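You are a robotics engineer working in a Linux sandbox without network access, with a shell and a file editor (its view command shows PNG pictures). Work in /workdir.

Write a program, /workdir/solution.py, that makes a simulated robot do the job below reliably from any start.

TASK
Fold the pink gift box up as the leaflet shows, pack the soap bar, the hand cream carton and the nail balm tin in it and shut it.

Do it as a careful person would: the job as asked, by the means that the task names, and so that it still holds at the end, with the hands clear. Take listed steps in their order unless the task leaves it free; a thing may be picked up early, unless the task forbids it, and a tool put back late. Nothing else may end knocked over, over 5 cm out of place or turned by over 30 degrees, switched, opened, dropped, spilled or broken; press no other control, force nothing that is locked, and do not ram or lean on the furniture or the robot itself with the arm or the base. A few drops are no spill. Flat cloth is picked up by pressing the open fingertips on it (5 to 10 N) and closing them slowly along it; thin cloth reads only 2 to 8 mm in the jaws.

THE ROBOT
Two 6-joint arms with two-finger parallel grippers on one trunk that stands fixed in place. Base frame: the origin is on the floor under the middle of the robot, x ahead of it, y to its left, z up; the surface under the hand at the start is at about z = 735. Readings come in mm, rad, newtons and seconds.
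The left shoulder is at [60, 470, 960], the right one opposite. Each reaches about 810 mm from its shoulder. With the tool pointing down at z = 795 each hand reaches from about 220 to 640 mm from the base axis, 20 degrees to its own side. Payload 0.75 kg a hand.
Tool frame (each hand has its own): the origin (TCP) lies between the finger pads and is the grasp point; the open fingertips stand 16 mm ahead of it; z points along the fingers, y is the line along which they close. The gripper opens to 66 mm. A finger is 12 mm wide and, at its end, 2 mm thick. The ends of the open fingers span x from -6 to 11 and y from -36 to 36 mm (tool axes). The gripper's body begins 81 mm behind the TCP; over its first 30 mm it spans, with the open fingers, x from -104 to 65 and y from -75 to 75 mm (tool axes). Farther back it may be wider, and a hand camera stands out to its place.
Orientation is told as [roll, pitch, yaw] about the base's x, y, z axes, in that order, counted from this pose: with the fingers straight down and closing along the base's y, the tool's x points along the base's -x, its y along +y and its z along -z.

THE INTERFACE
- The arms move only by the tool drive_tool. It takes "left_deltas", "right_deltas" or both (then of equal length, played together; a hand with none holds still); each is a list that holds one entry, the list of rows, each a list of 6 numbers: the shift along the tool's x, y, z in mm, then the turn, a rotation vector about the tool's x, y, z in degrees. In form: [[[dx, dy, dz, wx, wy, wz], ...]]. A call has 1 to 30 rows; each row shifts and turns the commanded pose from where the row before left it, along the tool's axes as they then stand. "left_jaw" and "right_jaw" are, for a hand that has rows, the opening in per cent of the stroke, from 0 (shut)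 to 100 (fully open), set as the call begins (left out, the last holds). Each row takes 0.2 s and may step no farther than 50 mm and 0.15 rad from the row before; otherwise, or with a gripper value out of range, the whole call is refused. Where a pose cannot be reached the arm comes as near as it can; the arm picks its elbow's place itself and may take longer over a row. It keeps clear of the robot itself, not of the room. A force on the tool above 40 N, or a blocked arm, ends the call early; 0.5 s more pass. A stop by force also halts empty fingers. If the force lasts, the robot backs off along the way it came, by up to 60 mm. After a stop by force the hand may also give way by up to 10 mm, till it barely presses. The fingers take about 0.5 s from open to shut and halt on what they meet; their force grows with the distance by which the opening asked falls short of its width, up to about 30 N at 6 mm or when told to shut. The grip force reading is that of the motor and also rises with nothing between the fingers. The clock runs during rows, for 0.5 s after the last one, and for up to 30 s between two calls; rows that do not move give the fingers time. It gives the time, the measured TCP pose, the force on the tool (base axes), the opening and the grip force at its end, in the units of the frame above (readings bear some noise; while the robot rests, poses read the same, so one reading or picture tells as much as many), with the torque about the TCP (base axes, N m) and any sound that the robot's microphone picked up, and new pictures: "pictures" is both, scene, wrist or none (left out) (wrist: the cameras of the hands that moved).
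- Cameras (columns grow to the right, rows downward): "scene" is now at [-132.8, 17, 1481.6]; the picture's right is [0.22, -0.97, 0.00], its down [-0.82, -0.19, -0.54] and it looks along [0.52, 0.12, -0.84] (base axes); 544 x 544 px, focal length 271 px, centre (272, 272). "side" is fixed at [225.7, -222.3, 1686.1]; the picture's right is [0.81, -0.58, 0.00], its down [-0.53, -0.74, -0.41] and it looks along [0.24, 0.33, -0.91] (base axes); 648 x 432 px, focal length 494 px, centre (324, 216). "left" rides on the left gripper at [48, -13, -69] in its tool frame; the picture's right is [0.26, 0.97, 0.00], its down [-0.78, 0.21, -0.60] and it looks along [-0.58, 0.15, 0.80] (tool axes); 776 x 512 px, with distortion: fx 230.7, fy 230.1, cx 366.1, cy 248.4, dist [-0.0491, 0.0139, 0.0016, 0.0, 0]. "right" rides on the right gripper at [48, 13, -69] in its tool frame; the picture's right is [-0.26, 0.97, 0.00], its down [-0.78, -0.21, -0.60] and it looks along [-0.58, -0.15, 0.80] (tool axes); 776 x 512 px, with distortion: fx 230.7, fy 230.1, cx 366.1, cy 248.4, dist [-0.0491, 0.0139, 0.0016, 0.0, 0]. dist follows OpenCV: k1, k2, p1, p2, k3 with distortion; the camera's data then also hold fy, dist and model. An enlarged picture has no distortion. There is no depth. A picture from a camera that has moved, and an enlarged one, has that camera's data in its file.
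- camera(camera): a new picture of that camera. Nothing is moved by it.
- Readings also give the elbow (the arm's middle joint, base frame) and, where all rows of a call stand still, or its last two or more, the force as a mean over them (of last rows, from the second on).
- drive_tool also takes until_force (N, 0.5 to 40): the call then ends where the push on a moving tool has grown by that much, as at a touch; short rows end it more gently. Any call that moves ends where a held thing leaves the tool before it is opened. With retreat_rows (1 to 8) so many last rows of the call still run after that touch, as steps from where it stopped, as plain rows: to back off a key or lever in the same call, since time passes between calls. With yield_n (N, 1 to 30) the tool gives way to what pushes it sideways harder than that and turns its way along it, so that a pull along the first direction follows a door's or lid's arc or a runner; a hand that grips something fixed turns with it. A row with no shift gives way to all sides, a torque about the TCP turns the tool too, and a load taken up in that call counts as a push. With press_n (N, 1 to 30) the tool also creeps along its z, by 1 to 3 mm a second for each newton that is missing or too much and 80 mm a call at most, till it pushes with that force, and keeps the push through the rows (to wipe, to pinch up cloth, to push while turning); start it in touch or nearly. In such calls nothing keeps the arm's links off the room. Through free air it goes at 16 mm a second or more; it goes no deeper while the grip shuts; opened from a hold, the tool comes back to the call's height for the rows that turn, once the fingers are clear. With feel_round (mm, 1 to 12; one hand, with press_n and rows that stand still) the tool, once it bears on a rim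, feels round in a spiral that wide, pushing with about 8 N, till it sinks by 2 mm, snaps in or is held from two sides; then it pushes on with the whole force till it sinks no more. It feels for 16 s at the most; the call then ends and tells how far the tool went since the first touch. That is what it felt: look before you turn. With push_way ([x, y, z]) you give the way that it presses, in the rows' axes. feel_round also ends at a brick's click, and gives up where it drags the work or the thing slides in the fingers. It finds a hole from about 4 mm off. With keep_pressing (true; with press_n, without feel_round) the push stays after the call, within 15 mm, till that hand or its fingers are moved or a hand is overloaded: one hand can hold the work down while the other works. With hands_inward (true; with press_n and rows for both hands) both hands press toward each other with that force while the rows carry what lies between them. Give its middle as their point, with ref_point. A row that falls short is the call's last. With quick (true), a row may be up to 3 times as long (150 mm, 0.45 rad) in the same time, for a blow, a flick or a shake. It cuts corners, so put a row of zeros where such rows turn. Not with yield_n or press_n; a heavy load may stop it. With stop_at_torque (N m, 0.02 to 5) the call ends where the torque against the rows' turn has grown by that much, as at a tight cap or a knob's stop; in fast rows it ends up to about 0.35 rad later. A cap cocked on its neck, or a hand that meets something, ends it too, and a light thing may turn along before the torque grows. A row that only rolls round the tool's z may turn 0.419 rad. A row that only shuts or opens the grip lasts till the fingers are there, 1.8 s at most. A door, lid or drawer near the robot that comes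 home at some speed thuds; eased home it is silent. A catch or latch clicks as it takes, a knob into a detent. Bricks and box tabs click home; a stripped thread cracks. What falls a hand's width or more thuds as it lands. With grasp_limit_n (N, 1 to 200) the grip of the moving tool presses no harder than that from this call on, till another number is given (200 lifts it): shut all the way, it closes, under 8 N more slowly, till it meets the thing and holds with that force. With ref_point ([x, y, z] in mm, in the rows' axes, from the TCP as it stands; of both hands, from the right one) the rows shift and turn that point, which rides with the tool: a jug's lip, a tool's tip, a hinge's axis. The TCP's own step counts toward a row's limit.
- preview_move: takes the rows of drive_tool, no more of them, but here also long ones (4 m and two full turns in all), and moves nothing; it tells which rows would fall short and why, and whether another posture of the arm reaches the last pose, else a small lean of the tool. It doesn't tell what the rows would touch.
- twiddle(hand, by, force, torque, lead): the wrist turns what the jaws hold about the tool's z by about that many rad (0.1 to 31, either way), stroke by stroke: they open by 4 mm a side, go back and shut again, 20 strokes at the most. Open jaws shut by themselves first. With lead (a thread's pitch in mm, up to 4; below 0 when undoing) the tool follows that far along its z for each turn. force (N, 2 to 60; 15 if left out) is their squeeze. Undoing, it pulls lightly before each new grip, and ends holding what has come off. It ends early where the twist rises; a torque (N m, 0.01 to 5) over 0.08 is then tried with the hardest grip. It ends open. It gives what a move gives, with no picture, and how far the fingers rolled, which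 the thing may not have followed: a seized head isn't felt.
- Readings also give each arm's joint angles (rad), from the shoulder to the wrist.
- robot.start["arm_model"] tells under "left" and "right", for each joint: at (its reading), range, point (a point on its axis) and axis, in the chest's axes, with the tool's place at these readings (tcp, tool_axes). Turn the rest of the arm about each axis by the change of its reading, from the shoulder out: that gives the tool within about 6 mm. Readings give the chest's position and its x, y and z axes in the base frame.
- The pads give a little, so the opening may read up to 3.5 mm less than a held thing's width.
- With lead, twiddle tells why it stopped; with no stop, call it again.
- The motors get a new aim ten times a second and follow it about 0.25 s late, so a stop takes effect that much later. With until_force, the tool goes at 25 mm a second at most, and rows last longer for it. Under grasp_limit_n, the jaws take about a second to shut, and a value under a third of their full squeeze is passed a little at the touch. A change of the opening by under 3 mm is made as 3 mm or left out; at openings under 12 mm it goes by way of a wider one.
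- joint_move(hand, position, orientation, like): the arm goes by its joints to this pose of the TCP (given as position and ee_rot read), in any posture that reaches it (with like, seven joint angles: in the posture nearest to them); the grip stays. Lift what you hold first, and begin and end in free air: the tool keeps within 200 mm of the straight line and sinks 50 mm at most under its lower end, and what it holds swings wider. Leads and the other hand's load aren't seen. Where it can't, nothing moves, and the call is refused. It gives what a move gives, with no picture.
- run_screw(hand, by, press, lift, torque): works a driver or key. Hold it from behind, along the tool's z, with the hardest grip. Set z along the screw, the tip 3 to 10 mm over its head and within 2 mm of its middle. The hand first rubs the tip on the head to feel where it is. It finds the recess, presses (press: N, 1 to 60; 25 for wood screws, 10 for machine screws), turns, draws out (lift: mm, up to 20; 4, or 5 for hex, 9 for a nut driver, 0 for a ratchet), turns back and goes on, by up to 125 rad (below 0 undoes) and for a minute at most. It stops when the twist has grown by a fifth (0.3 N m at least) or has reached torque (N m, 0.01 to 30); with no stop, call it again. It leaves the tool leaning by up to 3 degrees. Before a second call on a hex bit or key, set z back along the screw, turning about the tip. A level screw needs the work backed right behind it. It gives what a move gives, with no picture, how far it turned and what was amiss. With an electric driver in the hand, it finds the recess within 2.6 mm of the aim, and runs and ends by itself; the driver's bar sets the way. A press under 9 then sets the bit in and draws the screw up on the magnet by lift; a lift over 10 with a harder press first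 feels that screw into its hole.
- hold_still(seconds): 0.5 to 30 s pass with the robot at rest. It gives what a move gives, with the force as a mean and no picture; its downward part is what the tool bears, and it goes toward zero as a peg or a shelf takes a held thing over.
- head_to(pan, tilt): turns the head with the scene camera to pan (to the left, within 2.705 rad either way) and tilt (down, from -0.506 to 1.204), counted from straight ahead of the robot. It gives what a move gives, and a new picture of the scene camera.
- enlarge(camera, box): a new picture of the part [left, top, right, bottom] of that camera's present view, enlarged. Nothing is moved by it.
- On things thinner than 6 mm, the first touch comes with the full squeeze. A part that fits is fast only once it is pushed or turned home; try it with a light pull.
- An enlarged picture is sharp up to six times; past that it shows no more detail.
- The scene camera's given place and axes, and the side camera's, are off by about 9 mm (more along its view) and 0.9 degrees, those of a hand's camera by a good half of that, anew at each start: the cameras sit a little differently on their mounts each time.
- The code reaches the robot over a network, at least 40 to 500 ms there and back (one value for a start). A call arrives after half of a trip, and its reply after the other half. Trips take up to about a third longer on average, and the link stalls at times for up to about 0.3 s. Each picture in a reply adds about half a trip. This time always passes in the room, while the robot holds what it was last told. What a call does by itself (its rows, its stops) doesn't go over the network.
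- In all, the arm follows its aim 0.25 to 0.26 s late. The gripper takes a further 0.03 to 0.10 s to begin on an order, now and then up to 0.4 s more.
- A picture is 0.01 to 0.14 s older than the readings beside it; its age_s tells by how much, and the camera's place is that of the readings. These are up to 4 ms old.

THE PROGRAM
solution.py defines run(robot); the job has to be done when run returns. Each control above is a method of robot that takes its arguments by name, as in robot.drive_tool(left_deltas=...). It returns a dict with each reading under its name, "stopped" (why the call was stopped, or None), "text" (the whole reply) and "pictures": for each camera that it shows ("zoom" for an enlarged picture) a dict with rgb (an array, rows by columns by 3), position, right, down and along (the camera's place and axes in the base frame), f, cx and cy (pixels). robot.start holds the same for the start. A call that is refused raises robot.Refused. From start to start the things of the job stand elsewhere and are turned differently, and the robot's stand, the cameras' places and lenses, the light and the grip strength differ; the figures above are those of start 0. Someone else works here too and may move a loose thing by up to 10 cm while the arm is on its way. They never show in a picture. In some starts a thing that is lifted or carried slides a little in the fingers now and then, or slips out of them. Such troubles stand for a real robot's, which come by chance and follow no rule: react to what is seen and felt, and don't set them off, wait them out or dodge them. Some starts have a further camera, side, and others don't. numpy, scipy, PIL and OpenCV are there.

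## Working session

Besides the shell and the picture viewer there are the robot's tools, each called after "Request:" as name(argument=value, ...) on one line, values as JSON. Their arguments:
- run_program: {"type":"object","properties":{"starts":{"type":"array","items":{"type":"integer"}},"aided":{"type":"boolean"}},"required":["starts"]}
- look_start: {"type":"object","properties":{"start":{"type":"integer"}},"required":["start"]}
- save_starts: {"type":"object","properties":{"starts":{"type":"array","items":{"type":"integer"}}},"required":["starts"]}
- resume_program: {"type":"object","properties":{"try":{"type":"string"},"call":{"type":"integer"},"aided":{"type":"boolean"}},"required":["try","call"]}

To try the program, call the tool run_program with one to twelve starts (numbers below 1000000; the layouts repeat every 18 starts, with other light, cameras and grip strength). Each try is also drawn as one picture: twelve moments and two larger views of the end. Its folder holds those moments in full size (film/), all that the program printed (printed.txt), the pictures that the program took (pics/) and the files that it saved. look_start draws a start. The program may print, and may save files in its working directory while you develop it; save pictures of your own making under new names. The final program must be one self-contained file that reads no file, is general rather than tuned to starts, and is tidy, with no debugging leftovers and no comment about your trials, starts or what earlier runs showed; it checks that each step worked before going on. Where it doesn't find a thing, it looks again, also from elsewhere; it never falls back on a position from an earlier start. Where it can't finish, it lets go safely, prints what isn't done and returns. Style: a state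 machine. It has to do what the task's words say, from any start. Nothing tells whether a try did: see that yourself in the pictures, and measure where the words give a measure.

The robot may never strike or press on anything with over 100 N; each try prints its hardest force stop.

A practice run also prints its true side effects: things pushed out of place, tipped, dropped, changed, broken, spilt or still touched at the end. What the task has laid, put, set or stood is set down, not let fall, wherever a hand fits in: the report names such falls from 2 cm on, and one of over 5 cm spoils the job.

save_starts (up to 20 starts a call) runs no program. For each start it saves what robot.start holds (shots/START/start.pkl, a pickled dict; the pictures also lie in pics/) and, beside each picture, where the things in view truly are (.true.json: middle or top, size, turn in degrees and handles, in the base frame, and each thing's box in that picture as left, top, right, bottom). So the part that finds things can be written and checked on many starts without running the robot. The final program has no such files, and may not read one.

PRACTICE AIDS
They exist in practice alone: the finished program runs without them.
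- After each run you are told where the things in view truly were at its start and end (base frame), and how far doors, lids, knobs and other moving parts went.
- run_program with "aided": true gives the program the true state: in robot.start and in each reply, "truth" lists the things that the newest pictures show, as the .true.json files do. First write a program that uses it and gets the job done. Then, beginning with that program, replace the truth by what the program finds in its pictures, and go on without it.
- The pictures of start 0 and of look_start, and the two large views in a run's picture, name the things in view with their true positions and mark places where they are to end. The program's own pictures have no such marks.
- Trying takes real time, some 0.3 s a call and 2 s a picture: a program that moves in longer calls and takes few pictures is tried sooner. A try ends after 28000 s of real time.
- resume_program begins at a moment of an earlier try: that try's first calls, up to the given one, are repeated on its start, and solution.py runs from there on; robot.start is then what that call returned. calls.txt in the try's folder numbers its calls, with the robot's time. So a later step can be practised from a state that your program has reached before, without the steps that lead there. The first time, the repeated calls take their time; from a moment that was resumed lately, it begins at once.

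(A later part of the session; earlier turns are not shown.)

```bash
cd /workdir; cat src/j_track.py src/k_watch.py src/l_find.py
```

```text
# ---------------------------------------------------------------- following the box in the pictures

def edge_samples(name):
    """Points on a panel's cut edges and on its own crease, each with a step onward and one outward, and which lie on the crease."""
    points, directions = outline_samples(np.array(PANELS[name][3], float))

    def on_crease(panel):
        _, point, axis, outline = PANELS[panel]
        along = np.array(outline) @ axis
        return (np.abs((points - point) @ axis[::-1]) < 0.1) & (along.min() < points @ axis) & (points @ axis < along.max())
    own = ~np.any([on_crease(child) & (PANELS[child][0] == name) for child in PANELS], axis=0)
    samples = np.stack([points, points + directions, points + directions[:, ::-1] * (1, -1) * ~on_crease(name)[:, None]], 1)
    return np.pad(samples[own], ((0, 0), (0, 0), (0, 1))), on_crease(name)[own]


EDGE_SAMPLES = {name: edge_samples(name) for name in PANELS if name != "floor"}
FACE_SAMPLES = {name: points[(points[:, :2] @ PANEL_EDGES[name][:, :2].T + PANEL_EDGES[name][:, 2] < -4).all(1)][::2]
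                for name, points in PANEL_POINTS.items()}
CREASES = [name for name in PANELS if name not in ("floor", "inner")]


def with_crease(carton, name, angle):
    """The rim's two creases count as one, and a box that lies on its back rocks with the back crease."""
    if name == "rim":
        return curled(carton, carton.angles["front"], min(angle, 180))
    angle = min(angle, 90) if name == "back" else angle
    return carton.bent({"floor": angle, name: angle} if name == "back" and carton.angles["floor"] else {name: angle})


def crease_of(carton, name):
    return carton.angles[name] + (name == "rim") * carton.angles["inner"]


class Belief:
    """What is known of the creases before looking. The first guess is the expected one; where guesses differ, a crease is loose."""

    def __init__(self, guesses):
        self.expected = guesses[0]
        self.loose = [name for name in CREASES if np.ptp([crease_of(guess, name) for guess in guesses]) > 1]

    def creases(self, carton):
        """The creases worth measuring: not those that were never bent, nor those that the tabs hold."""
        angles = carton.angles
        return [name for name in CREASES if not (angles["front"] == 90 and name in LOCKED)
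                and (name in self.loose or angles[PANELS[name][0] if "ear" in name else name] > 8)]

    def favour(self, carton):
        """A loose crease is likeliest as expected, and else rather low; the others have hardly moved."""
        total = 0.0
        for name in CREASES:
            angle = crease_of(carton, name)
            off = angle - crease_of(self.expected, name)
            total += 5 * np.exp(-(off / 12) ** 2) - angle / 25 if name in self.loose else -1.5 * np.log1p((off / 6) ** 2)
        return total


class Tracker:
    """Fits the box's place and creases to the edges and the pink of one picture."""

    def __init__(self, view, bulks):
        self.view, self.eye, self.balls = view, view.pose.p, np.vstack(bulks) - view.pose.p
        logs = np.log(view.smooth + 50)
        down, right = np.gradient(logs, axis=(0, 1))
        tensor = cv2.GaussianBlur(np.dstack([(down * down).sum(2), (right * down).sum(2), (right * right).sum(2)]), (0, 0), 0.8)
        energy = tensor[..., 0] + tensor[..., 2] + 1e-9
        step, ridge = (cv2.morphologyEx(image, cv2.MORPH_TOPHAT, np.ones((5, 5))) for image in (np.sqrt(energy), logs[..., 1]))
        low, high = np.percentile(view.pink, (25, 93))
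        self.sharp = np.dstack([tensor * (step / (step + 0.015) / energy)[..., None], ridge ** 2 / (ridge ** 2 + 0.008)])
        self.soft = 2 * cv2.GaussianBlur(self.sharp, (0, 0), 3)
        self.pink = np.float32(np.clip((view.pink - low) / (high - low) / 0.25 - 1, 0, 1))

    def unhidden(self, points):
        """Which points are in the picture and behind neither the platform nor an arm."""
        rays = points - self.eye
        over_deck = self.eye[0] + rays[:, 0] * np.minimum(1, (DECK - self.eye[2]) / rays[:, 2])
        along = unit(rays) @ self.balls.T
        behind = (self.balls ** 2).sum(1) - along ** 2 < (np.resize(RADII, len(self.balls)) + 6) ** 2
        return self.view.shows(points) & (over_deck > DECK_FRONT + 6) & ~behind.any(1)

    def edges(self, carton):
        """Points along all edges, on the card's face that is toward the camera or else on top of it."""
        edges = []
        for name, (samples, _) in EDGE_SAMPLES.items():
            frame = carton.frame(name)
            facing = np.clip(4 * unit(self.eye - frame(samples[0, 0])) @ frame.R[:, 2], -1, 1)
            sideways = 1 - np.maximum(0, (samples[:, 2:] - samples[:, :1]) @ frame.R[2])
            edges.append(frame(samples + facing * sideways[..., None] * CARD / 2 * UP))
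        return np.vstack(edges)

    def visible(self, carton, edges):
        seen = np.concatenate([~on_crease | (carton.angles[name] > 25) for name, (_, on_crease) in EDGE_SAMPLES.items()])
        return seen & carton.unhidden(edges[:, 0], self.eye) & self.unhidden(edges[:, 0])

    def features(self, carton):
        """The points on edges and on faces that the camera should see."""
        edges = self.edges(carton)
        faces = np.vstack([carton.frame(name)(points) for name, points in FACE_SAMPLES.items()])
        return edges[self.visible(carton, edges)], faces[self.unhidden(faces)]

    @staticmethod
    def sample(image, uv):
        return cv2.remap(image, np.float32(uv - 0.5).reshape(-1, uv.shape[-2], 2), None, cv2.INTER_LINEAR)

    def along(self, edges, image, offsets=0):
        """How clearly the picture has these edges; a cut edge that faces up shows as a bright line."""
        uv = self.view.project(edges[..., :2, :])
        x, y = np.moveaxis(unit(uv[..., 1, :] - uv[..., 0, :] + 1e-9), -1, 0)
        yy, xy, xx, ridge = np.moveaxis(self.sample(image, uv[..., 0, :] + offsets), -1, 0)
        return yy * x * x - 2 * xy * x * y + xx * y * y + ridge * np.maximum(0, edges[..., 2, 2] - edges[..., 0, 2])

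    def support(self, edges, faces, image):
        return self.along(edges, image), self.sample(self.pink, self.view.project(faces))

    def score(self, carton):
        edges, faces = self.features(carton)
        if min(len(edges), len(faces)) < 5:
            return -np.inf
        lines, pinks = self.support(edges, faces, self.sharp)
        seen = unit(edges[:, 0] - self.eye) * np.linalg.norm(carton.pose.p - self.eye)
        crowd = np.maximum(0, 1 - cdist(seen, seen) / 5).sum(1)
        return ((lines - 0.2) / crowd).sum() + 0.3 * (pinks - 1).sum()

    def agreement(self, carton):
        """The share of the expected edges that the picture shows."""
        edges, faces = self.features(carton)
        return (self.support(edges, faces, self.sharp)[0] > 0.35).mean() if min(len(edges), len(faces)) > 20 else 0.0

    def slide(self, carton, reach=24, step=4):
        """The best place on a grid of shifts and turns; a turn counts by its way 150 mm from the middle."""
        edges, faces = self.features(carton)
        steps = np.arange(-reach, reach + 1, step)
        shifts, best = np.array(list(product(steps, steps, [0]))), (-np.inf, Pose())
        for way in steps if min(len(edges), len(faces)) > 20 else ():
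            spin = pivot(edges[:, 0].mean(0), UP, np.degrees(way / 150))
            lines, pinks = self.support(spin(edges[::3]) + shifts[:, None, None], spin(faces[::5]) + shifts[:, None], self.soft)
            scores = lines.mean(1) + 0.3 * pinks.mean(1)
            best = max(best, (scores.max(), spin.shifted(shifts[scores.argmax()])), key=lambda fit: fit[0])
        return carton.at(best[1] @ carton.pose)

    def best(self, cartons, belief):
        return max(cartons, key=lambda carton: self.score(carton) + belief.favour(carton))

    def bend(self, carton, name, reach, belief):
        """The box with the best angle of one crease."""
        angles = crease_of(carton, name) + np.arange(-reach, reach + 1, 2)
        angles = [angle for angle in angles if -30 * ("ear" in name) <= angle <= 180] + [crease_of(belief.expected, name)]
        return self.best([with_crease(carton, name, angle) for angle in angles], belief)

    def refine(self, carton, creases):
        """Moves the box and the given creases together until its edges lie on the nearest ones of the picture."""
        def changed(x):
            moved = carton.at(carton.pose.nudged(vec(x[0], x[1], 0, 0, 0, x[2] / 150)))
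            for name, turned in zip(creases, x[3:]):
                moved = with_crease(moved, name, crease_of(carton, name) + turned)
            return moved
        x = np.zeros(3 + len(creases))
        for radius in (6, 3, 2):
            edges = self.edges(changed(x))
            seen, uv = self.visible(changed(x), edges), self.view.project(edges)
            normals, offsets = unit(uv[:, 1] - uv[:, 0] + 1e-9)[:, ::-1] * (1, -1), np.arange(-radius - 0.5, radius + 0.6, 0.5)
            strength, shift = steepest(self.along(edges[:, None], self.sharp, offsets[:, None] * normals[:, None]), offsets)
            seen, targets = seen & (strength > 0.3), uv[:, 0] + shift[:, None] * normals

            def misfit(x):
                across = ((self.view.project(self.edges(changed(x))[:, 0]) - targets) * normals).sum(1)
                return np.r_[across[seen], x[:3] / 30, np.tile(x[3:] / 10, 8)]
            x = least_squares(misfit, x, loss="cauchy", f_scale=radius / 3, max_nfev=6).x
        return changed(x)

    def fit(self, guess, belief):
        """The box near a guess, though its loose creases may stand at any angle."""
        creases = belief.creases(guess)
        carton = self.refine(self.slide(guess), [])
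        for name in creases:
            carton = self.bend(carton, name, 70, belief) if name in belief.loose else carton
        carton = self.refine(carton, creases)
        for name in creases:
            carton = self.bend(carton, name, 14, belief)
        return self.refine(carton, [])


# ---------------------------------------------------------------- looking

# Where a hand looks at the flat blank from: place in the box frame, lean away from the shoulder, lean aside, roll.
VIEWPOINTS = [((0, 90, 190), 15, 0, 0), ((-30, 60, 110), 20, 0, -60), ((10, 90, 120), 10, 25, 60),
              ((-50, 60, 110), 10, -25, 0), ((0, 130, 100), -5, 0, 0), ((50, 40, 120), 32, 12, 25),
              ((-40, 100, 150), 5, -15, -30), ((20, 110, 150), 20, 15, 40), ((30, 60, 100), 0, 0, -40),
              ((0, 60, 160), 25, -10, 10), ((-20, 120, 130), 0, 10, 70), ((40, 100, 110), 15, -20, -70)]


class Watcher(Planner):
    """Takes pictures and brings the arms and all cameras into one frame."""

    def __init__(self, robot):
        super().__init__(robot)
        self.head = View(robot.start["pictures"]["scene"])
        self.head_error = Pose()
        self.guesses = []
        for arm in self.arms.values():
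            arm.lens = View(robot.start["pictures"][arm.side])

    def turn_head(self, pan, tilt):
        self.head = View(self.note(self.robot.head_to(pan=pan, tilt=tilt))["pictures"]["scene"])

    def zoom(self, point, reach):
        """An enlarged scene picture that shows `reach` mm round a point, less the dark platform that would overexpose it."""
        pose = self.head_error @ self.head.pose
        left, top, right, bottom = self.head.window(point, reach, pose)
        deck = self.head.project([(DECK_FRONT, point[1] + aside, DECK) for aside in (-reach, reach)], pose)[:, 1].max()
        rise = np.clip(bottom - deck - 2, 0, top)
        return View(self.enlarged("scene", (left, top - rise, right, bottom - rise)), pose, self.head.grey)

    def enlarged(self, camera, box):
        """An enlarged picture. The exposure flickers, so one that is washed out is taken again and the darkest kept."""
        pictures, whites = [], []
        while len(pictures) < 5 and min(whites, default=1) > 0.15:
            pictures.append(self.robot.enlarge(camera=camera, box=[int(edge) for edge in box])["pictures"]["zoom"])
            whites.append((pictures[-1]["rgb"][..., 1] > 252).mean())
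        return pictures[np.argmin(whites)]

    def glance(self, arm):
        """The upper half of a hand camera's view, joined from two crops: the dark fingers would overexpose the whole."""
        focal, centre, size = 300.0, vec(520, 345), (1080, 380)
        colours = weights = 1e-6
        for box in ((0, 0, 420, 277), (356, 0, 776, 277)):
            picture = self.enlarged(arm.side, box)
            scale = focal / picture["f"]
            warp = np.c_[scale * np.eye(2), centre - 0.5 - scale * (vec(picture["cx"], picture["cy"]) - 0.5)]
            weight = np.float32(np.bartlett(picture["rgb"].shape[1])[:, None] * np.ones(picture["rgb"].shape))
            colours = colours + cv2.warpAffine(weight * picture["rgb"], warp, size)
            weights = weights + cv2.warpAffine(weight, warp, size)
        view = View({**picture, "rgb": np.uint8(colours / weights), "f": focal, "cx": centre[0], "cy": centre[1]},
                    arm.camera_pose(), arm.lens.grey)
        view.pink *= np.maximum(1, 45 / (260 - view.smooth[..., 1]))  # pink fades toward white
        return view

    def peer(self, arm, point, reach):
        """An enlarged picture of a hand camera that shows `reach` mm round a point."""
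        pose = arm.camera_pose()
        return View(self.enlarged(arm.side, arm.lens.window(point, reach, pose)), pose, arm.lens.grey)

    def tracker(self, carton, reach=250):
        points = carton.points()
        middle = np.maximum((points.min(0) + points.max(0)) / 2, (DECK_FRONT + 160, -np.inf, 0))
        return Tracker(self.zoom(middle, reach), [self.bulk(arm) for arm in self.arms.values()])

    def look(self):
        """Finds the box again: as the last move should have left it, as it was before, or somewhere round there."""
        guesses = self.guesses or [self.carton]
        belief = Belief(guesses)
        for reach in (380, 380, 480):
            tracker = self.tracker(guesses[0])
            best = tracker.best([tracker.fit(guess, belief) for guess in guesses], belief)
            best = best.bent(LOCKED) if best.angles["front"] > 83 else best  # only the tabs can hold it that steep
            self.seen(tracker, best, guesses)
            if tracker.agreement(best) > 0.6:
                self.carton, self.guesses = best, []
                return
            tracker = self.tracker(guesses[0], reach)
            guesses = sorted((tracker.refine(tracker.slide(guess, reach / 3, reach / 48), []) for guess in guesses),
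                             key=tracker.score, reverse=True)
        raise Trouble("the box can't be made out")

    def sight_blank(self, view):
        """A camera's pose in the frame of the flat blank with its weight, or None."""
        best, most = None, 60
        for box, wide in ((self.carton.pose, ()), (self.carton.pose, (30, 20)), (find_blank(view)[0], (30, 20))):
            pose, weight, count = fit_flat(view, box, wide + (12, 6, 3, 3)) if box else (None, None, 0)
            if count > most and np.linalg.norm((self.carton.pose @ box.inv() @ pose).p - view.pose.p) < 40:
                best, most = (box.inv() @ pose, weight), count
        self.say([most])
        return best

    def visit(self, arm, point, away, aside, roll):
        """Takes a hand to a viewpoint, or as near to it as it reaches well."""
        bearing = bearing_of(point - arm.pivots[1])
        ways = []
        for back in range(-60, 300, 30):
            R = turn(UP, bearing) @ turn((1, 0, 0), aside) @ turn((0, 1, 0), -away - back / 10) \
                @ turn(UP, arm.sign * roll) @ TOOL_DOWN
            pose = tool_pose(point - back * pointing(bearing), R)
            ways.append(Way([self.carton.pose.inv() @ pose], FULL_GAP, (back / 80) ** 2))
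        plans = self.team(Move("look", ways, [Stage.of(self.box)], sides=[arm.side]), self.carton.pose)[1]
        for plan in plans:
            self.travel(arm, plan.path[0], FULL_GAP)
        return bool(plans)

    def fit_arms(self, sightings, guess):
        """Fits both arms' errors and the blank's place to the cameras' poses over the blank."""
        arms = list(self.arms.values())

        def unpack(x):
            box = guess.nudged(vec(20 * x[0], 20 * x[1], 0, 0, 0, 0.025 * x[2]))
            return box, dict(zip(arms, x[3:].reshape(2, -1) * ERROR_SPREAD))

        def misfit(x):
            box, errors = unpack(x)
            return np.concatenate([weight @ arm.camera_pose(q, errors[arm]).twist_to(box @ pose)
                                   for arm, q, pose, weight in sightings] + [x])
        start = np.concatenate([guess.twist_to(self.carton.pose)[[0, 1, 5]] / (20, 20, 0.025)]
                               + [arm.errors / ERROR_SPREAD for arm in arms])
        fit = least_squares(misfit, start, loss="soft_l1", f_scale=2.0, max_nfev=10)
        box, errors = unpack(fit.x)
        self.carton = Carton(box)
        for arm in arms:
            arm.errors = errors[arm]
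        return np.sqrt((fit.fun[:6 * len(sightings)].reshape(-1, 6) ** 2).mean(1))

    def calibrate(self):
        """Measures the arms and the scene camera against the flat blank; tells whether all of it agrees."""
        guess, sightings = self.carton.pose, []
        for arm in self.arms.values():
            greys = []
            for i, (spot, *angles) in enumerate(VIEWPOINTS):
                if i >= 6 and len(greys) >= 5:
                    break
                view = self.visit(arm, self.carton.pose(vec(arm.sign, 1, 1) * spot), *angles) and self.glance(arm)
                sighting = view and self.sight_blank(view)
                if sighting:
                    greys.append(find_grey(view))
                    arm.lens.grey = np.median(greys, axis=0)
                    sightings.append((arm, arm.q, *sighting))
                    misses = self.fit_arms(sightings, guess)
                    self.say("cal", arm.side, view.pose.twist_to(self.carton.pose @ sighting[0])[:3], misses)
            self.park(arm)
            if sightings and misses.max() > 3:
                del sightings[misses.argmax()]
                misses = self.fit_arms(sightings, guess)
            if sum(sighting[0] is arm for sighting in sightings) < 4:
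                return False
        view = self.zoom(self.carton.pose((0, 70, 0)), 250)
        sighting = self.sight_blank(view)
        if sighting:
            self.head_error = self.carton.pose @ sighting[0] @ view.pose.inv()
        return bool(sighting) and misses.max() < 4


class Finder(Watcher):
    """Keeps track of the tray and the gifts."""

    def __init__(self, robot):
        super().__init__(robot)
        self.tray, self.gifts, self.brink = Tray(), make_gifts(), None

    def is_in_box(self, pose):
        return (np.abs(self.carton.pose.inv()(pose.p)[:2]) < (HALF_X, HALF_Y)).all()

    def grounded(self, thing, pose):
        """The pose with its foot on what lies under it."""
        tray = self.tray.pose if thing is not self.tray else None
        on_tray = tray and (np.abs(tray.inv()(pose.p)) < self.tray.size / 2)[:2].all()
        foot = TRAY_FLOOR if on_tray else CARD * self.is_in_box(pose)
        return box_pose(*pose.p[:2], bearing_of(pose.R[:, 0])).shifted(foot * UP)

    def measure(self, thing, view, guess):
        """Fits a thing near a guess and tells whether it is there. One that may have fallen may lie on its side."""
        def fit(stance, yaw):
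            thing.stand(stance)
            start = self.grounded(thing, guess @ Pose(R=turn(UP, yaw)))
            pose, share = thing.fit(view, start, carton=self.carton)
            return share - 0.1 * (stance != before), stance, pose
        before = thing.stance
        fits = [fit(0, 0)]
        if fits[0][0] < 0.7 and (thing.fallen or before):
            fits += [fit(1, yaw) for yaw in range(0, 180, 30 if thing.round else 180)]
        share, stance, pose = max(fits, key=lambda found: found[0])
        self.measured(thing, view, guess, fits)
        thing.seen = share > 0.25
        thing.stand(stance if thing.seen else before)
        if thing.seen:
            self.record(thing, guess if thing.seat and share < 0.6 else pose)  # the walls may hide too much of it to tell
        return thing.seen

    def record(self, thing, pose):
        """A thing in the box goes where the box goes; any other is in the way."""
        thing.pose, thing.seat = pose, self.carton.pose.inv() @ pose if self.is_in_box(pose) else None
        self.fixtures[thing.name] = thing.solid()
        if thing.seat:
            del self.fixtures[thing.name]

    def search(self, thing, view):
        """Where on the table a view shows a thing, or None."""
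        clear = self.fixtures["easel"].distances(np.dstack([GRID, np.full(GRID.shape[:2], TABLE + 10)])) > 10
        pose, score = thing.search(view, clear & (self.brink > 16) & (GRID[..., 0] < 800))
        self.say("search", thing.name, xyy(pose), "%.2f" % score)
        return pose if score > 0.2 else None

    def find_things(self):
        """Looks over the table, and takes a close look at what has moved or lies in the box."""
        box, tray = self.carton.pose.p, self.tray.pose.p if self.tray.pose else vec(560, -300, TABLE)
        wide = self.zoom((box + tray) / 2, np.linalg.norm(box - tray) / 2 + 260)
        for thing in [self.tray] + self.gifts:
            known, found = self.carton.pose @ thing.seat if thing.seat else thing.pose, self.search(thing, wide)
            if thing.seen and found and not thing.seat and thing.distance(known, found) < 14:
                continue
            thing.seen = any(self.measure(thing, self.zoom(guess.p, thing.size[0]), guess)
                             for guess in ((known, found) if thing.seat else (found, known)) if guess)

    def seek(self, gift):
        """Looks for a gift with the hand cameras: where it was, in the box, and along the platform that hides the near table."""
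        for point in [pose.p for pose in (gift.pose or self.tray.pose, self.carton.pose) if pose] \
                + [vec(330, y, TABLE) for y in (-250, 0, 250)]:
            for arm in sorted(self.arms.values(), key=lambda arm: -arm.sign * point[1]):
                if self.visit(arm, point + 150 * UP, 0, 0, 0):
                    found = self.search(gift, self.glance(arm))
                    found = found and self.measure(gift, self.peer(arm, found.p, 75), found)
                    self.park(arm)
                    if found:
                        return
                    break
        raise Trouble(f"the {gift.name} is nowhere to be seen")

    def grip_offset(self, arm, gift, held):
        """How far from its middle a gift is gripped, along its length; `held` is its planned pose in the tool frame."""
        tool = arm.true_pose()
        view = self.peer(arm, tool(TIP), gift.size[0] / 2 + 20)
        pose, share = gift.fit(view, tool @ held, HELD)
        self.measured(gift, view, tool @ held, [(share, 0, pose)])
        return np.clip(pose.inv()(tool(TIP))[0], -14, 14) if share > 0.25 else 0.0
```

```bash
cd /workdir; cat tmp/trk.py; cat tmp/x7.py; cat tmp/h1.py; cat dev/e7.py; cat mk.sh; ls runs/070_start79 | grep look | tail -20; ls runs/070_start77 | grep look | tail
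```

```text
import sys,time; sys.path.insert(0,'/workdir/tmp')
from env import *
src=open('/workdir/dev/devkit.py').read()
for nm,end in (('NAMES=','\ndef xyy'),('def brief','\nclass Count'),('def truth_carton','\ndef truth_of')): a=src.index(nm); exec(src[a:src.index(end,a)])
def draw(t,c,im=None,col=(255,0,0)):
    im=t.view.rgb[...,::-1].copy() if im is None else im; e,f=t.features(c); l=t.support(e,f,t.sharp)[0][0]
    for p,s in zip(t.view.project(e[:,0]),l): cv2.circle(im,tuple(np.int32((p-.5)*16)),12,(0,160,0) if s>.35 else col,-1,cv2.LINE_AA,4)
    return im
def load_shot(f):
    v,x=kept(f); old=Carton(box_pose(*x['box'][0]),x['box'][1]); M=Pose(*x['M']); T=x.get('TT',x['T'])
    tr=truth_carton(T,old.at(M.inv()@old.pose)); tr=tr.at(M@tr.pose)
    return Tracker(v,x['balls']),old,tr,[NAMES[n] for n in T if n in NAMES],x
from h1 import *
from trk import load_shot,brief
for d in sorted(glob.glob('/workdir/runs/06[0-6]_start*')):
    fs=sorted(glob.glob(d+'/look_*.pkl'))
    for f in fs[-5:]:
        t,old,tr,names,x=load_shot(f)
        if x.get('what')!='shut the lid' or len(x['guesses'])<3: continue
        last=Carton(box_pose(*x['guesses'][-1][0]),x['guesses'][-1][1]); box=last.at(Pose())
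        gs=[o.at(last.pose) for o in [box.bent({"back": 90, "lid": 90, "flap": 90})]+[box.bent({"back": 52, "lid": s}) for s in (5, 30)] + [box.bent({"back": 80, "lid": 53, "flap": 40})]]+[last]
        b=Belief(gs); best=t.best([t.fit(g,b) for g in gs],b)
        print(f[-25:],'%.2f'%t.agreement(best),[round(best.angles[k]) for k in('back','lid','flap')],[round(tr.angles[k]) for k in('back','lid','flap')],xyy(tr.pose.inv()@best.pose))
import sys; sys.path.insert(0,'/workdir/tmp')
from env import *
import zlib,re,os
def ckload(f):
    ns={}; src=open('/workdir/dev/devkit.py').read(); exec(src[src.index('def _build'):src.index('def dump')],globals())
    m=Job.__new__(Job); m.__dict__.update(_build(pickle.loads(zlib.decompress(open(f,'rb').read())),{})); return m
def cks(d): return sorted(glob.glob(d+'/ck_*.pkl'),key=lambda f:int(re.search(r'_(\d+)\.pkl',f)[1]))
if __name__=='__main__':
  ims=[]
  for s,n in ((69,927),(61,787),(61,812),(66,1005),(66,967),(41,804)):
    d=f'/workdir/runs/066_start{s}'; f=min(glob.glob(d+'/gift_*.pkl'),key=lambda f:abs(int(f[-8:-4])-n)); v,e=kept(f); j=ckload(cks(d)[-1])
    side='left' if (s,n) in((61,812),(66,1005)) else 'right'
    v.grey=j.arms[side].lens.grey; g=[g for g in make_gifts() if g.name==e['name_']][0]; guess=Pose(*e['guess'])
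    sh=g.shade(v,np.linalg.norm(guess.p-v.pose.p)); c=v.project(guess((0,0,g.size[2]))+np.array([(a,b,0) for a in(-10,10) for b in(-10,10)]))
    print(f[-25:],np.round(v.grey,2).tolist(),[np.round(v.sample(g.tint(v,w),c),2).tolist() for w,_,_ in g.tints],v.rgb[int(c[0,1]),int(c[0,0])])
    ims.append(cv2.resize(np.vstack([v.rgb[...,::-1],np.uint8(np.dstack([sh*127+128]*3))]),(210,280),interpolation=cv2.INTER_AREA))
  tile(ims,6)
def run(robot):
    j=resume(Aided,robot)
    Aided.probe=lambda s,arm,*t:probe(s,arm,*t,s.robot.n,arm.true_pose()(TIP)-arm.true_pose(arm.q_goal)(TIP))
    try: j.fold_back_wall()
    except Exception: say(traceback.format_exc()[-900:])
#!/bin/bash
# mk.sh experiment.py [checkpoint.pkl]
cat src/[a-z]_*.py dev/devkit.py $1 > solution.py
if [ -n "$2" ]; then python3 -c "
import base64,sys,re
f='$2'; n=re.search(r'_(\d+)\.pkl',f).group(1)
print('CK=',base64.b64encode(open(f,'rb').read())); print('CKN=',n); print(f,'call',n,file=sys.stderr)" >> solution.py; fi
python3 -m py_compile solution.py
look_0515.pkl
look_0544.pkl
look_0590.pkl
look_0628.pkl
look_0658.pkl
look_0685.pkl
look_0695.pkl
look_0705.pkl
look_0715.pkl
look_0725.pkl
look_0735.pkl
look_0745.pkl
look_0755.pkl
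look_0765.pkl
look_0775.pkl
look_0785.pkl
look_0795.pkl
look_0805.pkl
look_0815.pkl
look_0825.pkl
look_0467.pkl
look_0481.pkl
look_0512.pkl
look_0546.pkl
look_0561.pkl
look_0563.pkl
look_0565.pkl
look_0567.pkl
look_0569.pkl
look_0571.pkl
```

```bash
cd /workdir; cat src/c_motion.py; cat dev/devkit.py; cat dev/e1.py; for d in runs/070_start*; do grep -E "stroke|^.{0,12}fold the .* costs" $d/out.txt | awk '/stroke/{n++} /costs/{if(n)printf "%d ",n; n=0} END{print ""}'; done
```

```text
# ---------------------------------------------------------------- motion

JOINT_PACE = vec(1.6, 1.6, 1.3, 0.8, 0.8, 0.8)


def tool_pose(point, R, at=TIP):
    """The tool pose that puts the tool's point `at` on `point`."""
    return Pose(np.asarray(point, float) - R @ at, R)


class Motion:
    """Turns paths of true tool poses into the robot's rows."""

    def __init__(self, robot):
        self.robot = robot
        self.arms = {side: Arm(side, robot.start) for side in SIDES}
        self.clicks = 0

    def other(self, arm):
        return self.arms["right" if arm.side == "left" else "left"]

    def note(self, reply):
        self.clicks += str(reply.get("heard", "")).count("click")
        for arm in self.arms.values():
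            arm.read(reply)
        return reply

    def line(self, arm, poses, speed, q=None):
        """Joint readings along straight pieces through the poses, `speed` mm a row at the fingertips."""
        q = arm.q_goal if q is None else q
        here, path = arm.true_pose(q), []
        for goal in poses:
            start, end, w = here(TIP), goal(TIP), rotvec(goal.R @ here.R.T)
            count = int(max(1, np.ceil(np.linalg.norm(end - start) / speed), np.ceil(np.linalg.norm(w) * 200 / max(speed, 10))))
            for share in np.arange(1, count + 1) / count:
                q, miss = arm.solve(tool_pose(start + (end - start) * share, rot(w * share) @ here.R), q)
                if miss > 3:
                    raise Trouble(f"the {arm.side} hand can't reach {np.round(end)}")
                path.append(q)
            here = goal
        return path

    def play(self, arm, path, push=None, jaw=None, rest=1, free=False, **options):
        """Runs a joint path; `push` is a force in N, or one for each row. A free move teaches how the arm droops."""
        pushes = np.atleast_2d(arm.push if push is None else push)
        count = max(len(path), len(pushes)) + rest
        path = list(path) + [path[-1] if len(path) else arm.q_goal] * (count - len(path))
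        aims = arm.aims(path, np.vstack([pushes, np.repeat(pushes[-1:], count - len(pushes), 0)]))
        if jaw is not None:
            options[arm.side + "_jaw"] = float(np.clip(100 * jaw / FULL_GAP, 0, 100))
        idle = self.other(arm)
        while aims:
            idle_aim, (rows, marks) = idle.aim, self.rows(arm, aims)
            reply = self.drive(arm, rows, **options)
            halt = reply["stopped"] or ("out of reach" in reply["text"] and "a pose was out of reach")
            if halt and (arm.laden or "left the tool" not in halt):
                arm.come_to_rest()
                raise Trouble(f"the {arm.side} hand was stopped: {halt}")
            if halt:
                row = re.search(r"row (\d+)", halt)
                marks = [0] + marks[:int(row.group(1)) - 1] if row else marks
                self.drive(idle, self.rows(idle, [idle_aim])[0])
            aims = aims[marks[-1]:]
        if free and not arm.push.any():
            arm.learn_droop(0.5)

    def drive(self, arm, rows, **options):
        """One call of the robot. A stop makes the next rows of both arms count from their readings."""
        reply = self.note(self.robot.drive_tool(**{arm.side + "_deltas": [rows]}, **options))
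        if reply["stopped"]:
            for each in self.arms.values():
                each.aim = each.reading
        return reply

    @staticmethod
    def rows(arm, aims):
        """One call's rows toward the aims, and how many aims are reached after each row."""
        rows, marks, done = [], [], 0
        while len(rows) < 30 and done < len(aims):
            step, back = arm.aim.twist_to(aims[done]), arm.aim.R.T
            parts = 1 + int(max(np.linalg.norm(step[:3]) / 48, np.linalg.norm(step[3:]) / 0.145))
            rows.append((np.r_[back @ step[:3], np.degrees(back @ step[3:])] / parts).tolist())
            arm.aim = arm.aim.nudged(step / parts)
            done += parts == 1
            marks.append(done)
        return rows, marks

    def move(self, arm, *poses, speed=20, free=False, **options):
        """Moves the tool in straight pieces through the poses."""
        path = self.line(arm, poses, speed)
        if free and path and speed > 8:
            last = path[-2] if len(path) > 1 else arm.q_goal
            path[-1:] = [last + (path[-1] - last) * share for share in (0.55, 0.85, 1.0)]
        self.play(arm, path, free=free, **options)

    def press(self, arm, force):
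        self.play(arm, [], np.linspace(arm.push, -force * UP, 3))

    def wait(self, seconds):
        self.note(self.robot.hold_still(seconds=seconds))

    def settle(self, arm, goal, within=1.2, tries=4):
        """Corrects a free hand until its fingertips read close to the goal."""
        q = arm.solve(goal, arm.q)[0]
        for _ in range(tries):
            if np.linalg.norm(arm.true_pose()(TIP) - goal(TIP)) < within:
                break
            arm.q_goal = arm.q.copy()
            self.play(arm, [(q + arm.q) / 2, q], free=True)


import pickle,time,traceback
np.set_printoptions(suppress=True,linewidth=200,precision=1)
OUT=open('out.txt','w')
def say(*a): print(*[round(float(x),1) if isinstance(x,(float,np.floating)) else x for x in a],file=OUT); OUT.flush()
Motion.say=lambda s,*a:None if a[0]=='search' and float(a[-1])>0.35 and s.robot.n>60 else say(*a)
NAMES={'pink gift box '+k:v for k,v in {'left side':'left','right side':'right','front wall':'front','wall top':'rim','inner wall':'inner','back wall':'back','lid':'lid','lid flap':'flap','left lid wing':'left wing','right lid wing':'right wing','left front ear':'left front ear','right front ear':'right front ear','left back ear':'left back ear','right back ear':'right back ear'}.items()}
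def xyy(p): return np.r_[p.p[:2],bearing_of(p.R[:,0])]
def brief(ang): return ' '.join(f"{''.join(w[0] for w in k.split()) if ' ' in k else k[:3]}={ang[k]:.0f}" for k in PANELS if abs(ang.get(k,0))>1.5)
class Count:
    def __init__(s,r,n=0): s._r=r; s.n=n; s.start=r.start; s.Refused=r.Refused; s.last=r.start; s.T={t['name']:t for t in r.start.get('truth',[])}; s.clock=0
    def __getattr__(s,k):
        f=getattr(s._r,k)
        def g(**kw):
            s.n+=1; r=s.last=f(**kw); s.clock=r.get('clock',s.clock)
            s.T.update({t['name']:t for t in r.get('truth') or []})
            for sd in SIDES:
                if np.linalg.norm(r.get(sd+'_wrist_force',0))>32: say('FORCE',s.n,sd,np.array(r[sd+'_wrist_force']))
            if r.get('heard'): say('SOUND',s.n,r['heard'])
            if r.get('stopped') or 'out of reach' in r.get('text',''): say('HALT',s.n,r['stopped'],[l for l in r['text'].split('\n') if 'reach' in l])
            return r
        return g
def _plain(o,memo,skip=('robot','reply','rgb','smooth','light','pink')):
    if isinstance(o,dict): return {'__d':[(_plain(k,memo,skip),_plain(v,memo,skip)) for k,v in o.items()]}
    if isinstance(o,(list,tuple)): return type(o)(_plain(v,memo,skip) for v in o)
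    if type(o).__name__ in globals() and hasattr(o,'__dict__') and not isinstance(o,np.ndarray):
        if id(o) in memo: return {'__r':id(o)}
        memo[id(o)]=1
        return {'__c':type(o).__name__,'id':id(o),'v':_plain({k:v for k,v in o.__dict__.items() if k not in skip},memo,skip)}
    return o
def _build(o,memo):
    if isinstance(o,dict):
        if '__d' in o: return {_build(k,memo):_build(v,memo) for k,v in o['__d']}
        if '__r' in o: return memo[o['__r']]
        x=memo[o['id']]=object.__new__(globals()[o['__c']]); x.__dict__.update(_build(o['v'],memo)); return x
    if isinstance(o,(list,tuple)): return type(o)(_build(v,memo) for v in o)
    return o
def dump(m,name):
    import zlib
    open(f'ck_{name}_{m.robot.n}.pkl','wb').write(zlib.compress(pickle.dumps(_plain({k:(np.uint8(np.minimum(v,40)) if k=='brink' else v) for k,v in m.__dict__.items() if k not in('robot','reply')},{}))))
def resume(cls,robot):
    import base64,zlib
    m=cls.__new__(cls); m.__dict__.update(_build(pickle.loads(zlib.decompress(base64.b64decode(CK))),{})); m.robot=Count(robot,CKN); m.tries=Counter(m.tries); m.tally=[]; return m
def keep(name,view,extra=None):
    d={k:getattr(view,k) for k in('focal','centre','dist')}; d.update(p=view.pose.p,R=view.pose.R,png=cv2.imencode('.png',view.rgb)[1],extra=extra)
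    open(name+'.pkl','wb').write(pickle.dumps(d))
def report(s,plans):
    s.what=plans[0].move.what; s.tally=getattr(s,'tally',[])+[s.what]
    if s.tally.count(s.what)>(12 if 'move the box'==s.what else 4 if isinstance(plans[0].move,Fold) else 2): raise RuntimeError('too many tries')
    for p in plans: say('  ',s.robot.n,'t=%d'%s.robot.clock,'cpu=%d'%time.process_time(),p.move.what,p.arm.side,p.cost+p.tightness,{k:v for k,v in p.way.__dict__.items() if np.isscalar(v) and k!='effort'},p.way.poses[1](TIP).round().astype(int),p.way.poses[1].R[:2,2])
Motion.report=report
Motion.measured=Motion.probe=Motion.seen=lambda s,*a:None
def why(j,move,place,n=2):
    say('why',move.what,'squeeze',j.free(place(move.swept)))
    for side in move.sides:
        arm=j.arms[side]; costs,paths,elbows=j.reach(move,place,arm); rows=[]
        for i in np.argsort(costs)[:min(150,np.isfinite(costs).sum())]:
            p=Plan(arm,move,move.ways[i],place,paths[i],elbows[i],costs[i]); T=[]
            for pose,gap,bulk,st in zip(p.way.poses,p.way.gaps,p.bulk,move.stages):
                fa=bulk[-7:]
                T.append([pose(BODY_POINTS)[:,2].min()-6,j.free((place@pose)(hand_points(round(gap))),move.meets)-4,j.free(fa)-FOREARM+5,hand_distance(pose,gap,st.shunned)*2-2,hand_distance(pose,gap,st.everything,False)-4,cdist(fa,place(st.everything[::8])).min(initial=120)-FOREARM])
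            rows.append((np.min(T),p,np.array(T)))
        say(' ',side,'reachable',np.isfinite(costs).sum(),'of',len(costs))
        for r,p,T in sorted(rows,key=lambda x:-x[0])[:n]: say('   ',p.cost,p.way.poses[1](TIP),p.way.poses[1].R[:,2],'table,fix,forefix,finger,body,fore',T.min(0),T.argmin(0))
def truth_carton(T,old):
    ang={NAMES[n]:t['now'] for n,t in T.items() if n in NAMES}; b=T.get('pink gift box')
    c=Carton(Pose(),{**old.angles,**ang}); obs=[]
    if b: c.angles['floor']=c.angles['back'] if b['tilt']>10 and abs(b['tilt']-c.angles['back'])<4 else 0
    for n,t in T.items():
        k=NAMES.get(n,'')
        if k in('front','back','lid','left','right') or 'ear' in k:
            o=np.array(PANELS[k][3]); obs.append((c.frame(k)(vec(*(o.min(0)+o.max(0))/2,0)),vec(*t['centre'])))
    if len(obs)<2: return c.at(old.pose)
    A,B=np.array(obs).swapaxes(0,1)
    return c.at(box_pose(*least_squares(lambda x:(box_pose(*x)(A)-B)[:,:2].ravel(),xyy(old.pose)).x))
def truth_of(reply): return {t['name']:t for t in reply.get('truth') or []}
def probe(s,arm,*tag):
    gap,force=arm.gap,s.carton.pose.R.T@arm.force
    s.robot.camera(camera=arm.side)
    T=truth_of(s.robot.last); b=T.get('pink gift box'); inv=s.carton.pose.inv()@s.M
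    say('    ',*tag,'gap',gap,'F',force,'|',b and (inv(b['centre']),b['tilt']),brief({NAMES[n]:t['now'] for n,t in T.items() if n in NAMES}),
        [(n[:4],(arm.true_pose().inv()@s.M)(t['centre']),round((t['yaw']-bearing_of(arm.true_pose().R[:,1]))%180-90),t['tilt']) for n,t in T.items() if 'gift' not in n and np.linalg.norm(s.M(t['centre'])-arm.true_pose().p)<60])
class Aided(Job):
    M=None
    def probe(s,arm,*tag):
        if tag[0] in('clamped','leg'): return
        row=['    ',*tag,'gap',arm.gap,'F',s.carton.pose.R.T@arm.force]
        if tag[0] in('ajar','ready','in','off'):
            snap(s,tag[0],(0,0,60),150); T=truth_of(s.robot.last)
            if T: c=truth_carton(T,s.carton.at(s.M.inv()@s.carton.pose)); row=['    ',tag[0],brief({k:c.angles[k] for k in('back','lid','flap','left wing','right wing')}),xyy(s.carton.pose.inv()@s.M@c.pose),(s.carton.pose.inv()@arm.true_pose())(TIP)]
        say(*row)
    def shot(s,view,name,**extra):
        keep(f'{name}_{s.robot.n:04d}',view,dict(T=truth_of(s.robot.last),M=(s.M.p,s.M.R),balls=[s.bulk(a) for a in s.arms.values()],box=(xyy(s.carton.pose),s.carton.angles),**extra))
    def seen(s,t,best,guesses):
        T=truth_of(s.robot.last)
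        if s.M is None: s.M=s.carton.pose@truth_carton(T,s.carton).pose.inv()
        s.shot(t.view,'look',what=getattr(s,'what',''),guesses=[(xyy(g.pose),g.angles) for g in guesses],best=(xyy(best.pose),best.angles))
        true=truth_carton(T,best.at(s.M.inv()@best.pose)); true=true.at(s.M@true.pose)
        say('  -> moved',xyy(guesses[0].pose.inv()@best.pose),'%.2f'%t.agreement(best),brief({k:v for k,v in best.angles.items() if abs(v-guesses[-1].angles[k])>3}),*(['| err',xyy(true.pose.inv()@best.pose),brief({k:d for k in PANELS if abs(d:=best.angles[k]-true.angles[k])>3})] if T else []))
    def hovered(s,t,found,shift):
        s.shot(t.view,'hover',what=s.what); T=truth_of(s.robot.last); true=s.M@truth_carton(T,found.at(s.M.inv()@found.pose)).pose
        if shift>1.2 or t.agreement(found)<0.7: say('    hover',len(t.features(found)[0]),'%.2f'%t.agreement(found),xyy(s.carton.pose.inv()@found.pose),'err',xyy(true.inv()@found.pose))
    def measured(s,g,view,guess,fits):
        t=truth_of(s.robot.last).get(g.name); M=s.M or Pose(); hand=view.size[0]>600
        if s.M: s.shot(view,'gift',name_=g.name,guess=(guess.p,guess.R),stance=g.stance,laden=any(a.laden for a in s.arms.values()))
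        sh,st,p=max(fits,key=lambda f:f[0])
        say('     hand' if hand else '     scene',g.name[:4],*['%.2f'%f[0] for f in fits[:2]],*(['in box',xyy(s.carton.pose.inv()@p)] if s.is_in_box(p) else []),*(['moved',(guess.inv()@p).p] if hand else []),
            *(['err',p((0,0,g.size[2]/2))-M(t['centre']),0 if g.round else (xyy(p)[2]-xyy(M)[2]-t['yaw']+90)%180-90,t['tilt']] if t else []))
def drive(j,state,stop=None,most=22):
    count={}; trouble=None
    while state and state.__name__!=stop:
        n=state.__name__; count[n]=count.get(n,0)+1
        if n!='survey' and not trouble: dump(j,n)
        if count[n]>most: say('GIVING UP in',n); return
        try:
            if trouble and n!='survey': j.step_back(j.let_go())
            state,trouble=state(),None
            if n=='survey': j.look()
        except (Trouble,j.robot.Refused) as e:
            say('TROUBLE',j.robot.n,e); count[n]+=4; trouble=e
    say('END',j.robot.n,j.robot.clock,time.process_time())
def whyteam(j,move,place):
    say('at',xyy(place))
    for side in move.sides:
        arm=j.arms[side]; works=[p for p in j.rank(move,place,arm) if j.tightness(p)<99]
        for h,sl in move.helpers if works else ():
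            hs=[p for p in j.rank(h,place,j.other(arm)) if j.tightness(p)<99]
            b=max([(apart(p.bulk,w.bulk[sl]),p,w) for p in hs for w in works[:12]],key=lambda k:k[0],default=None)
            say(' ',side,'works',len(works),min(w.cost+w.tightness for w in works),h.what,len(hs),b and (round(b[0],1),b[1].way.poses[1](TIP),b[1].way.poses[1].R[:,2],round(b[1].cost,1),b[2].way.poses[1].R[:,2]))
        if not works: say(' ',side,'no work; ranked',len(j.rank(move,place,arm)))
View.grey=1.0; Thing.fallen=False
def snap(j,name,spot=(0,-80,40),reach=130):
    cv2.imwrite(f'snap_{j.robot.n:04d}_{name}.png',j.zoom(j.carton.pose(spot),reach).rgb[...,::-1])
def run(robot):
    j=Aided(Count(robot))
    try: drive(j,j.survey)
    except Exception: say(traceback.format_exc()[-900:])
6 6 6 6 5 4 6 
6 6 6 5 6 6 
6 6 6 5 6 6 
5 6 5 6 5 
6 6 4 2 2 6 6 2 5 
4 5 2 6 6 4 
5 2 5 4 4 6 2 4 
6 6 6 6 5 
5 6 1 2 3 
6 6 6 6 2 6 
6 6 5 
5 4 1 5 4 6 
```

```bash
cd /workdir; for s in 75 77 80 67; do echo == $s; grep -nE "stroke|fold the (left|right) (left|right)|HALT|FORCE|level|-> moved" runs/070_start$s/out.txt | head -26 | cut -c1-150 | awk '/stroke/{printf "[%s %s %s %s] ",$2,$3,$4,$5; next} {print}'; done
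```

```text
== 75
34:  -> moved [ 0.2  0.2 -0.1] 0.98  | err [ 0.2  0.2 -0.1] 
36:   50 t=95 cpu=26 fold the right right 0.8 {'along': 0, 'pitch': 12, 'flip': -1} [110   5   5] [0.  0.2]
37:level -1.9 -0.0
[8.3 0 59.8 60.2] [8.3 18.3 55.6 55.8] [8.3 29.9 50.3 49.5] [8.3 34 48.0 46.0] [8.3 34 48.0 45.5] 43:HALT 105 stopped in row 4 (right hand): the force on the tool passed its limit at 40 N (the readings are from after the stop); the commanded pose i
45:  -> moved [-7.3 -2.8  0.6] 0.98 rig=36 | err [ 0.4  0.2 -0.2] rig=5
47:   110 t=219 cpu=28 fold the right right 0.8 {'along': 0, 'pitch': 12, 'flip': -1} [105   5   5] [0.  0.2]
[14.2 35.9 52.8 44.8] [14.2 34 53.9 39.5] 50:  -> moved [-0.2 -5.  -0.1] 0.92 rig=53 | err [ 0.4  0.3 -0.2] 
52:   141 t=275 cpu=30 fold the right right 0.9 {'along': 0, 'pitch': 12, 'flip': -1} [91  5  5] [0.  0.2]
54:  -> moved [-5.  -0.1 -0.3] 0.92 rig=87 | err [ 0.5  0.1 -0.1] 
60:  -> moved [ 1.5  2.4 -0.2] 0.92  | err [ 0.4  0.  -0.2] 
62:   185 t=358 cpu=35 fold the left left 0.1 {'along': 0, 'pitch': 0, 'flip': 1} [-110    0    4] [-0.  0.]
63:level -2.1 0.1
[8.9 0 60.4 60.0] [8.9 18.6 56.1 56.0] [8.9 30.3 50.8 51.0] [8.9 34 48.7 41.0] [8.9 34 48.7 35.0] 69:  -> moved [ 5.9 -1.3 -1.4] 0.86 lef=48 | err [ 0.3 -0.2 -0.2] 
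71:   244 t=477 cpu=37 fold the left right 4.1 {'along': -30, 'pitch': -12, 'flip': 1} [-91 -25   5] [-0.   0.2]
== 77
34:  -> moved [0.1 0.2 0. ] 0.97  | err [0.1 0.2 0. ] 
36:   56 t=106 cpu=26 fold the left left 0.1 {'along': 0, 'pitch': 0, 'flip': 1} [-110    0    4] [-0.  0.]
37:level -2.1 -0.4
[7.3 0 58.8 58.0] [7.3 17.9 54.7 54.6] [7.3 29.2 49.7 49.6] [7.3 34 47.0 37.8] [7.3 34 47.0 33.6] 43:  -> moved [ 5.3 -0.2 -1.2] 0.88 lef=50 | err [-0.2  0.3 -0.2] 
45:   117 t=240 cpu=28 fold the right right 1.2 {'along': 30, 'pitch': 12, 'flip': -1} [110 -25   5] [0.  0.2]
46:level -2.5 0.3
[7.7 0 59.2 51.0] [7.7 18.1 55.1 50.1] [7.7 32.0 48.6 48.2] [7.7 34 47.5 47.9] [7.7 34 47.5 46.8] [7.7 34 47.5 46.2] 53:HALT 178 stopped in row 5 (right hand): the force on the tool passed its limit at 40 N (the readings are from after the stop); the commanded pose i
55:  -> moved [-15.  -1.   0.] 0.91 rig=30 | err [-0.5 -0.1 -0.1] 
57:   183 t=377 cpu=31 fold the left left 1.5 {'along': 0, 'pitch': -12, 'flip': 1} [-91   5   5] [-0.   0.2]
59:  -> moved [ 3.9 -0.2 -0.4] 0.87 lef=86 lfe=-5 lbe=-5 | err [-0.1  0.2 -0.1] 
61:   214 t=437 cpu=34 fold the right right 1.5 {'along': 30, 'pitch': 12, 'flip': -1} [105 -25   5] [0.  0.2]
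[13.2 30.1 55.1 42.6] 63:  -> moved [-1.1 -0.7  0.2] 0.87 rig=48 | err [-0.  -0.1  0. ] 
65:   235 t=481 cpu=36 fold the right right 5.0 {'along': 30, 'pitch': 24, 'flip': -1} [ 91 -26   6] [0.  0.4]
67:  -> moved [-4.7 -0.3 -0.5] 0.82 rig=89 rfe=-11 rbe=-10 | err [ 0.5 -0.2  0.1] 
== 80
34:  -> moved [0.  0.3 0. ] 0.95  | err [0.  0.3 0. ] 
36:   50 t=94 cpu=26 fold the left left 0.9 {'along': 0, 'pitch': 12, 'flip': 1} [-110   -5    5] [-0.  -0.2]
37:level -1.9 0.1
[6.2 0 57.7 54.7] [6.2 17.5 53.8 53.3] [6.2 28.5 49.0 49.0] 41:FORCE 83 left [-6.7  6.  31.7]
[6.2 34 45.9 34.1] 43:HALT 90 stopped in row 4 (left hand): the held thing left the tool; the commanded pose is now the measured one []
[6.2 34 45.9 30.7] 45:FORCE 102 left [-2.4  4.3 31.8]
46:  -> moved [ 2.6  1.4 -0.7] 0.86 lef=50 | err [-0.2  0.1 -0.1] 
48:   114 t=219 cpu=28 fold the left left 0.7 {'along': 0, 'pitch': 12, 'flip': 1} [-91  -5   5] [-0.  -0.2]
50:  -> moved [5.9 0.7 0. ] 0.86 lef=86 | err [ 0.1 -0.1 -0.2] 
56:  -> moved [1.  1.5 0.1] 0.85  | err [-1.4  0.1 -0.4] 
58:   164 t=309 cpu=33 fold the right left 1.1 {'along': 0, 'pitch': -12, 'flip': -1} [110  -5   5] [ 0.  -0.2]
60:level -0.4 -0.1
[9.4 0 60.9 61.4] [9.4 18.8 56.5 60.7] [9.4 30.6 51.0 52.6] [9.4 34 49.1 47.3] 65:HALT 209 stopped in row 3 (left hand): the force on the tool passed its limit at 40 N (the readings are from after the stop); the commanded pose is
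67:  -> moved [-10.8   2.3  -2.6] 0.83 rig=26 | err [-1.1 -0.  -0.3] 
69:   214 t=408 cpu=36 fold the right left 1.1 {'along': 0, 'pitch': -12, 'flip': -1} [105  -5   5] [ 0.  -0.2]
[15.1 26.5 58.9 45.6] 72:  -> moved [-2.1  0.1  0. ] 0.81 rig=46 | err [-1.   0.1 -0.3] 
== 67
30:  -> moved [-0.   0.2 -0. ] 0.82  | err [-0.   0.2 -0. ] 
32:   87 t=112 cpu=26 fold the right left 1.7 {'along': 0, 'pitch': -12, 'flip': -1} [110  -5   5] [ 0.  -0.2]
33:level -0.5 0.1
[10.1 0 61.6 62.7] [10.1 19.0 57.1 57.4] [10.1 31.1 51.5 49.8] [10.1 34 49.8 45.2] [10.1 34 49.8 44.1] 39:HALT 132 stopped in row 10 (left hand): the held thing left the tool; the commanded pose is now the measured one []
[10.1 34 49.8 41.4] 41:  -> moved [-14.3   4.8  -3.6] 0.88  | err [-0.1  0.8  0.1] 
43:   154 t=249 cpu=28 fold the right left 1.6 {'along': 0, 'pitch': -12, 'flip': -1} [91 -5  5] [ 0.  -0.2]
45:  -> moved [-16.7  13.1  -5.4] 0.87 rig=93 | err [-0.3  0.5  0.1] 
50:  -> moved [ 0.8  2.1 -0.2] 0.96 rig=87 rfe=-14 | err [-1.7  0.5 -0. ] 
52:   206 t=350 cpu=33 fold the left left 0.9 {'along': 0, 'pitch': 0, 'flip': 1} [-110    0    4] [-0.  0.]
53:level -2.0 -0.0
[9.9 0 61.4 56.6] [9.9 18.9 56.9 46.4] [9.9 34 49.6 48.6] [9.9 34 49.6 49.8] [9.9 34 49.6 49.8] [9.9 34 49.6 49.4] 60:  -> moved [14.9  4.8  2.6] 0.96 lef=16 rfe=-18 | err [-2.2  0.3 -0.1] rfe=-3
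62:   272 t=482 cpu=36 fold the left left 0.8 {'along': 0, 'pitch': 0, 'flip': 1} [-108    0    4] [-0.  0.]
[10.6 15.7 58.7 60.0] [10.6 29.1 53.0 50.2] 
```

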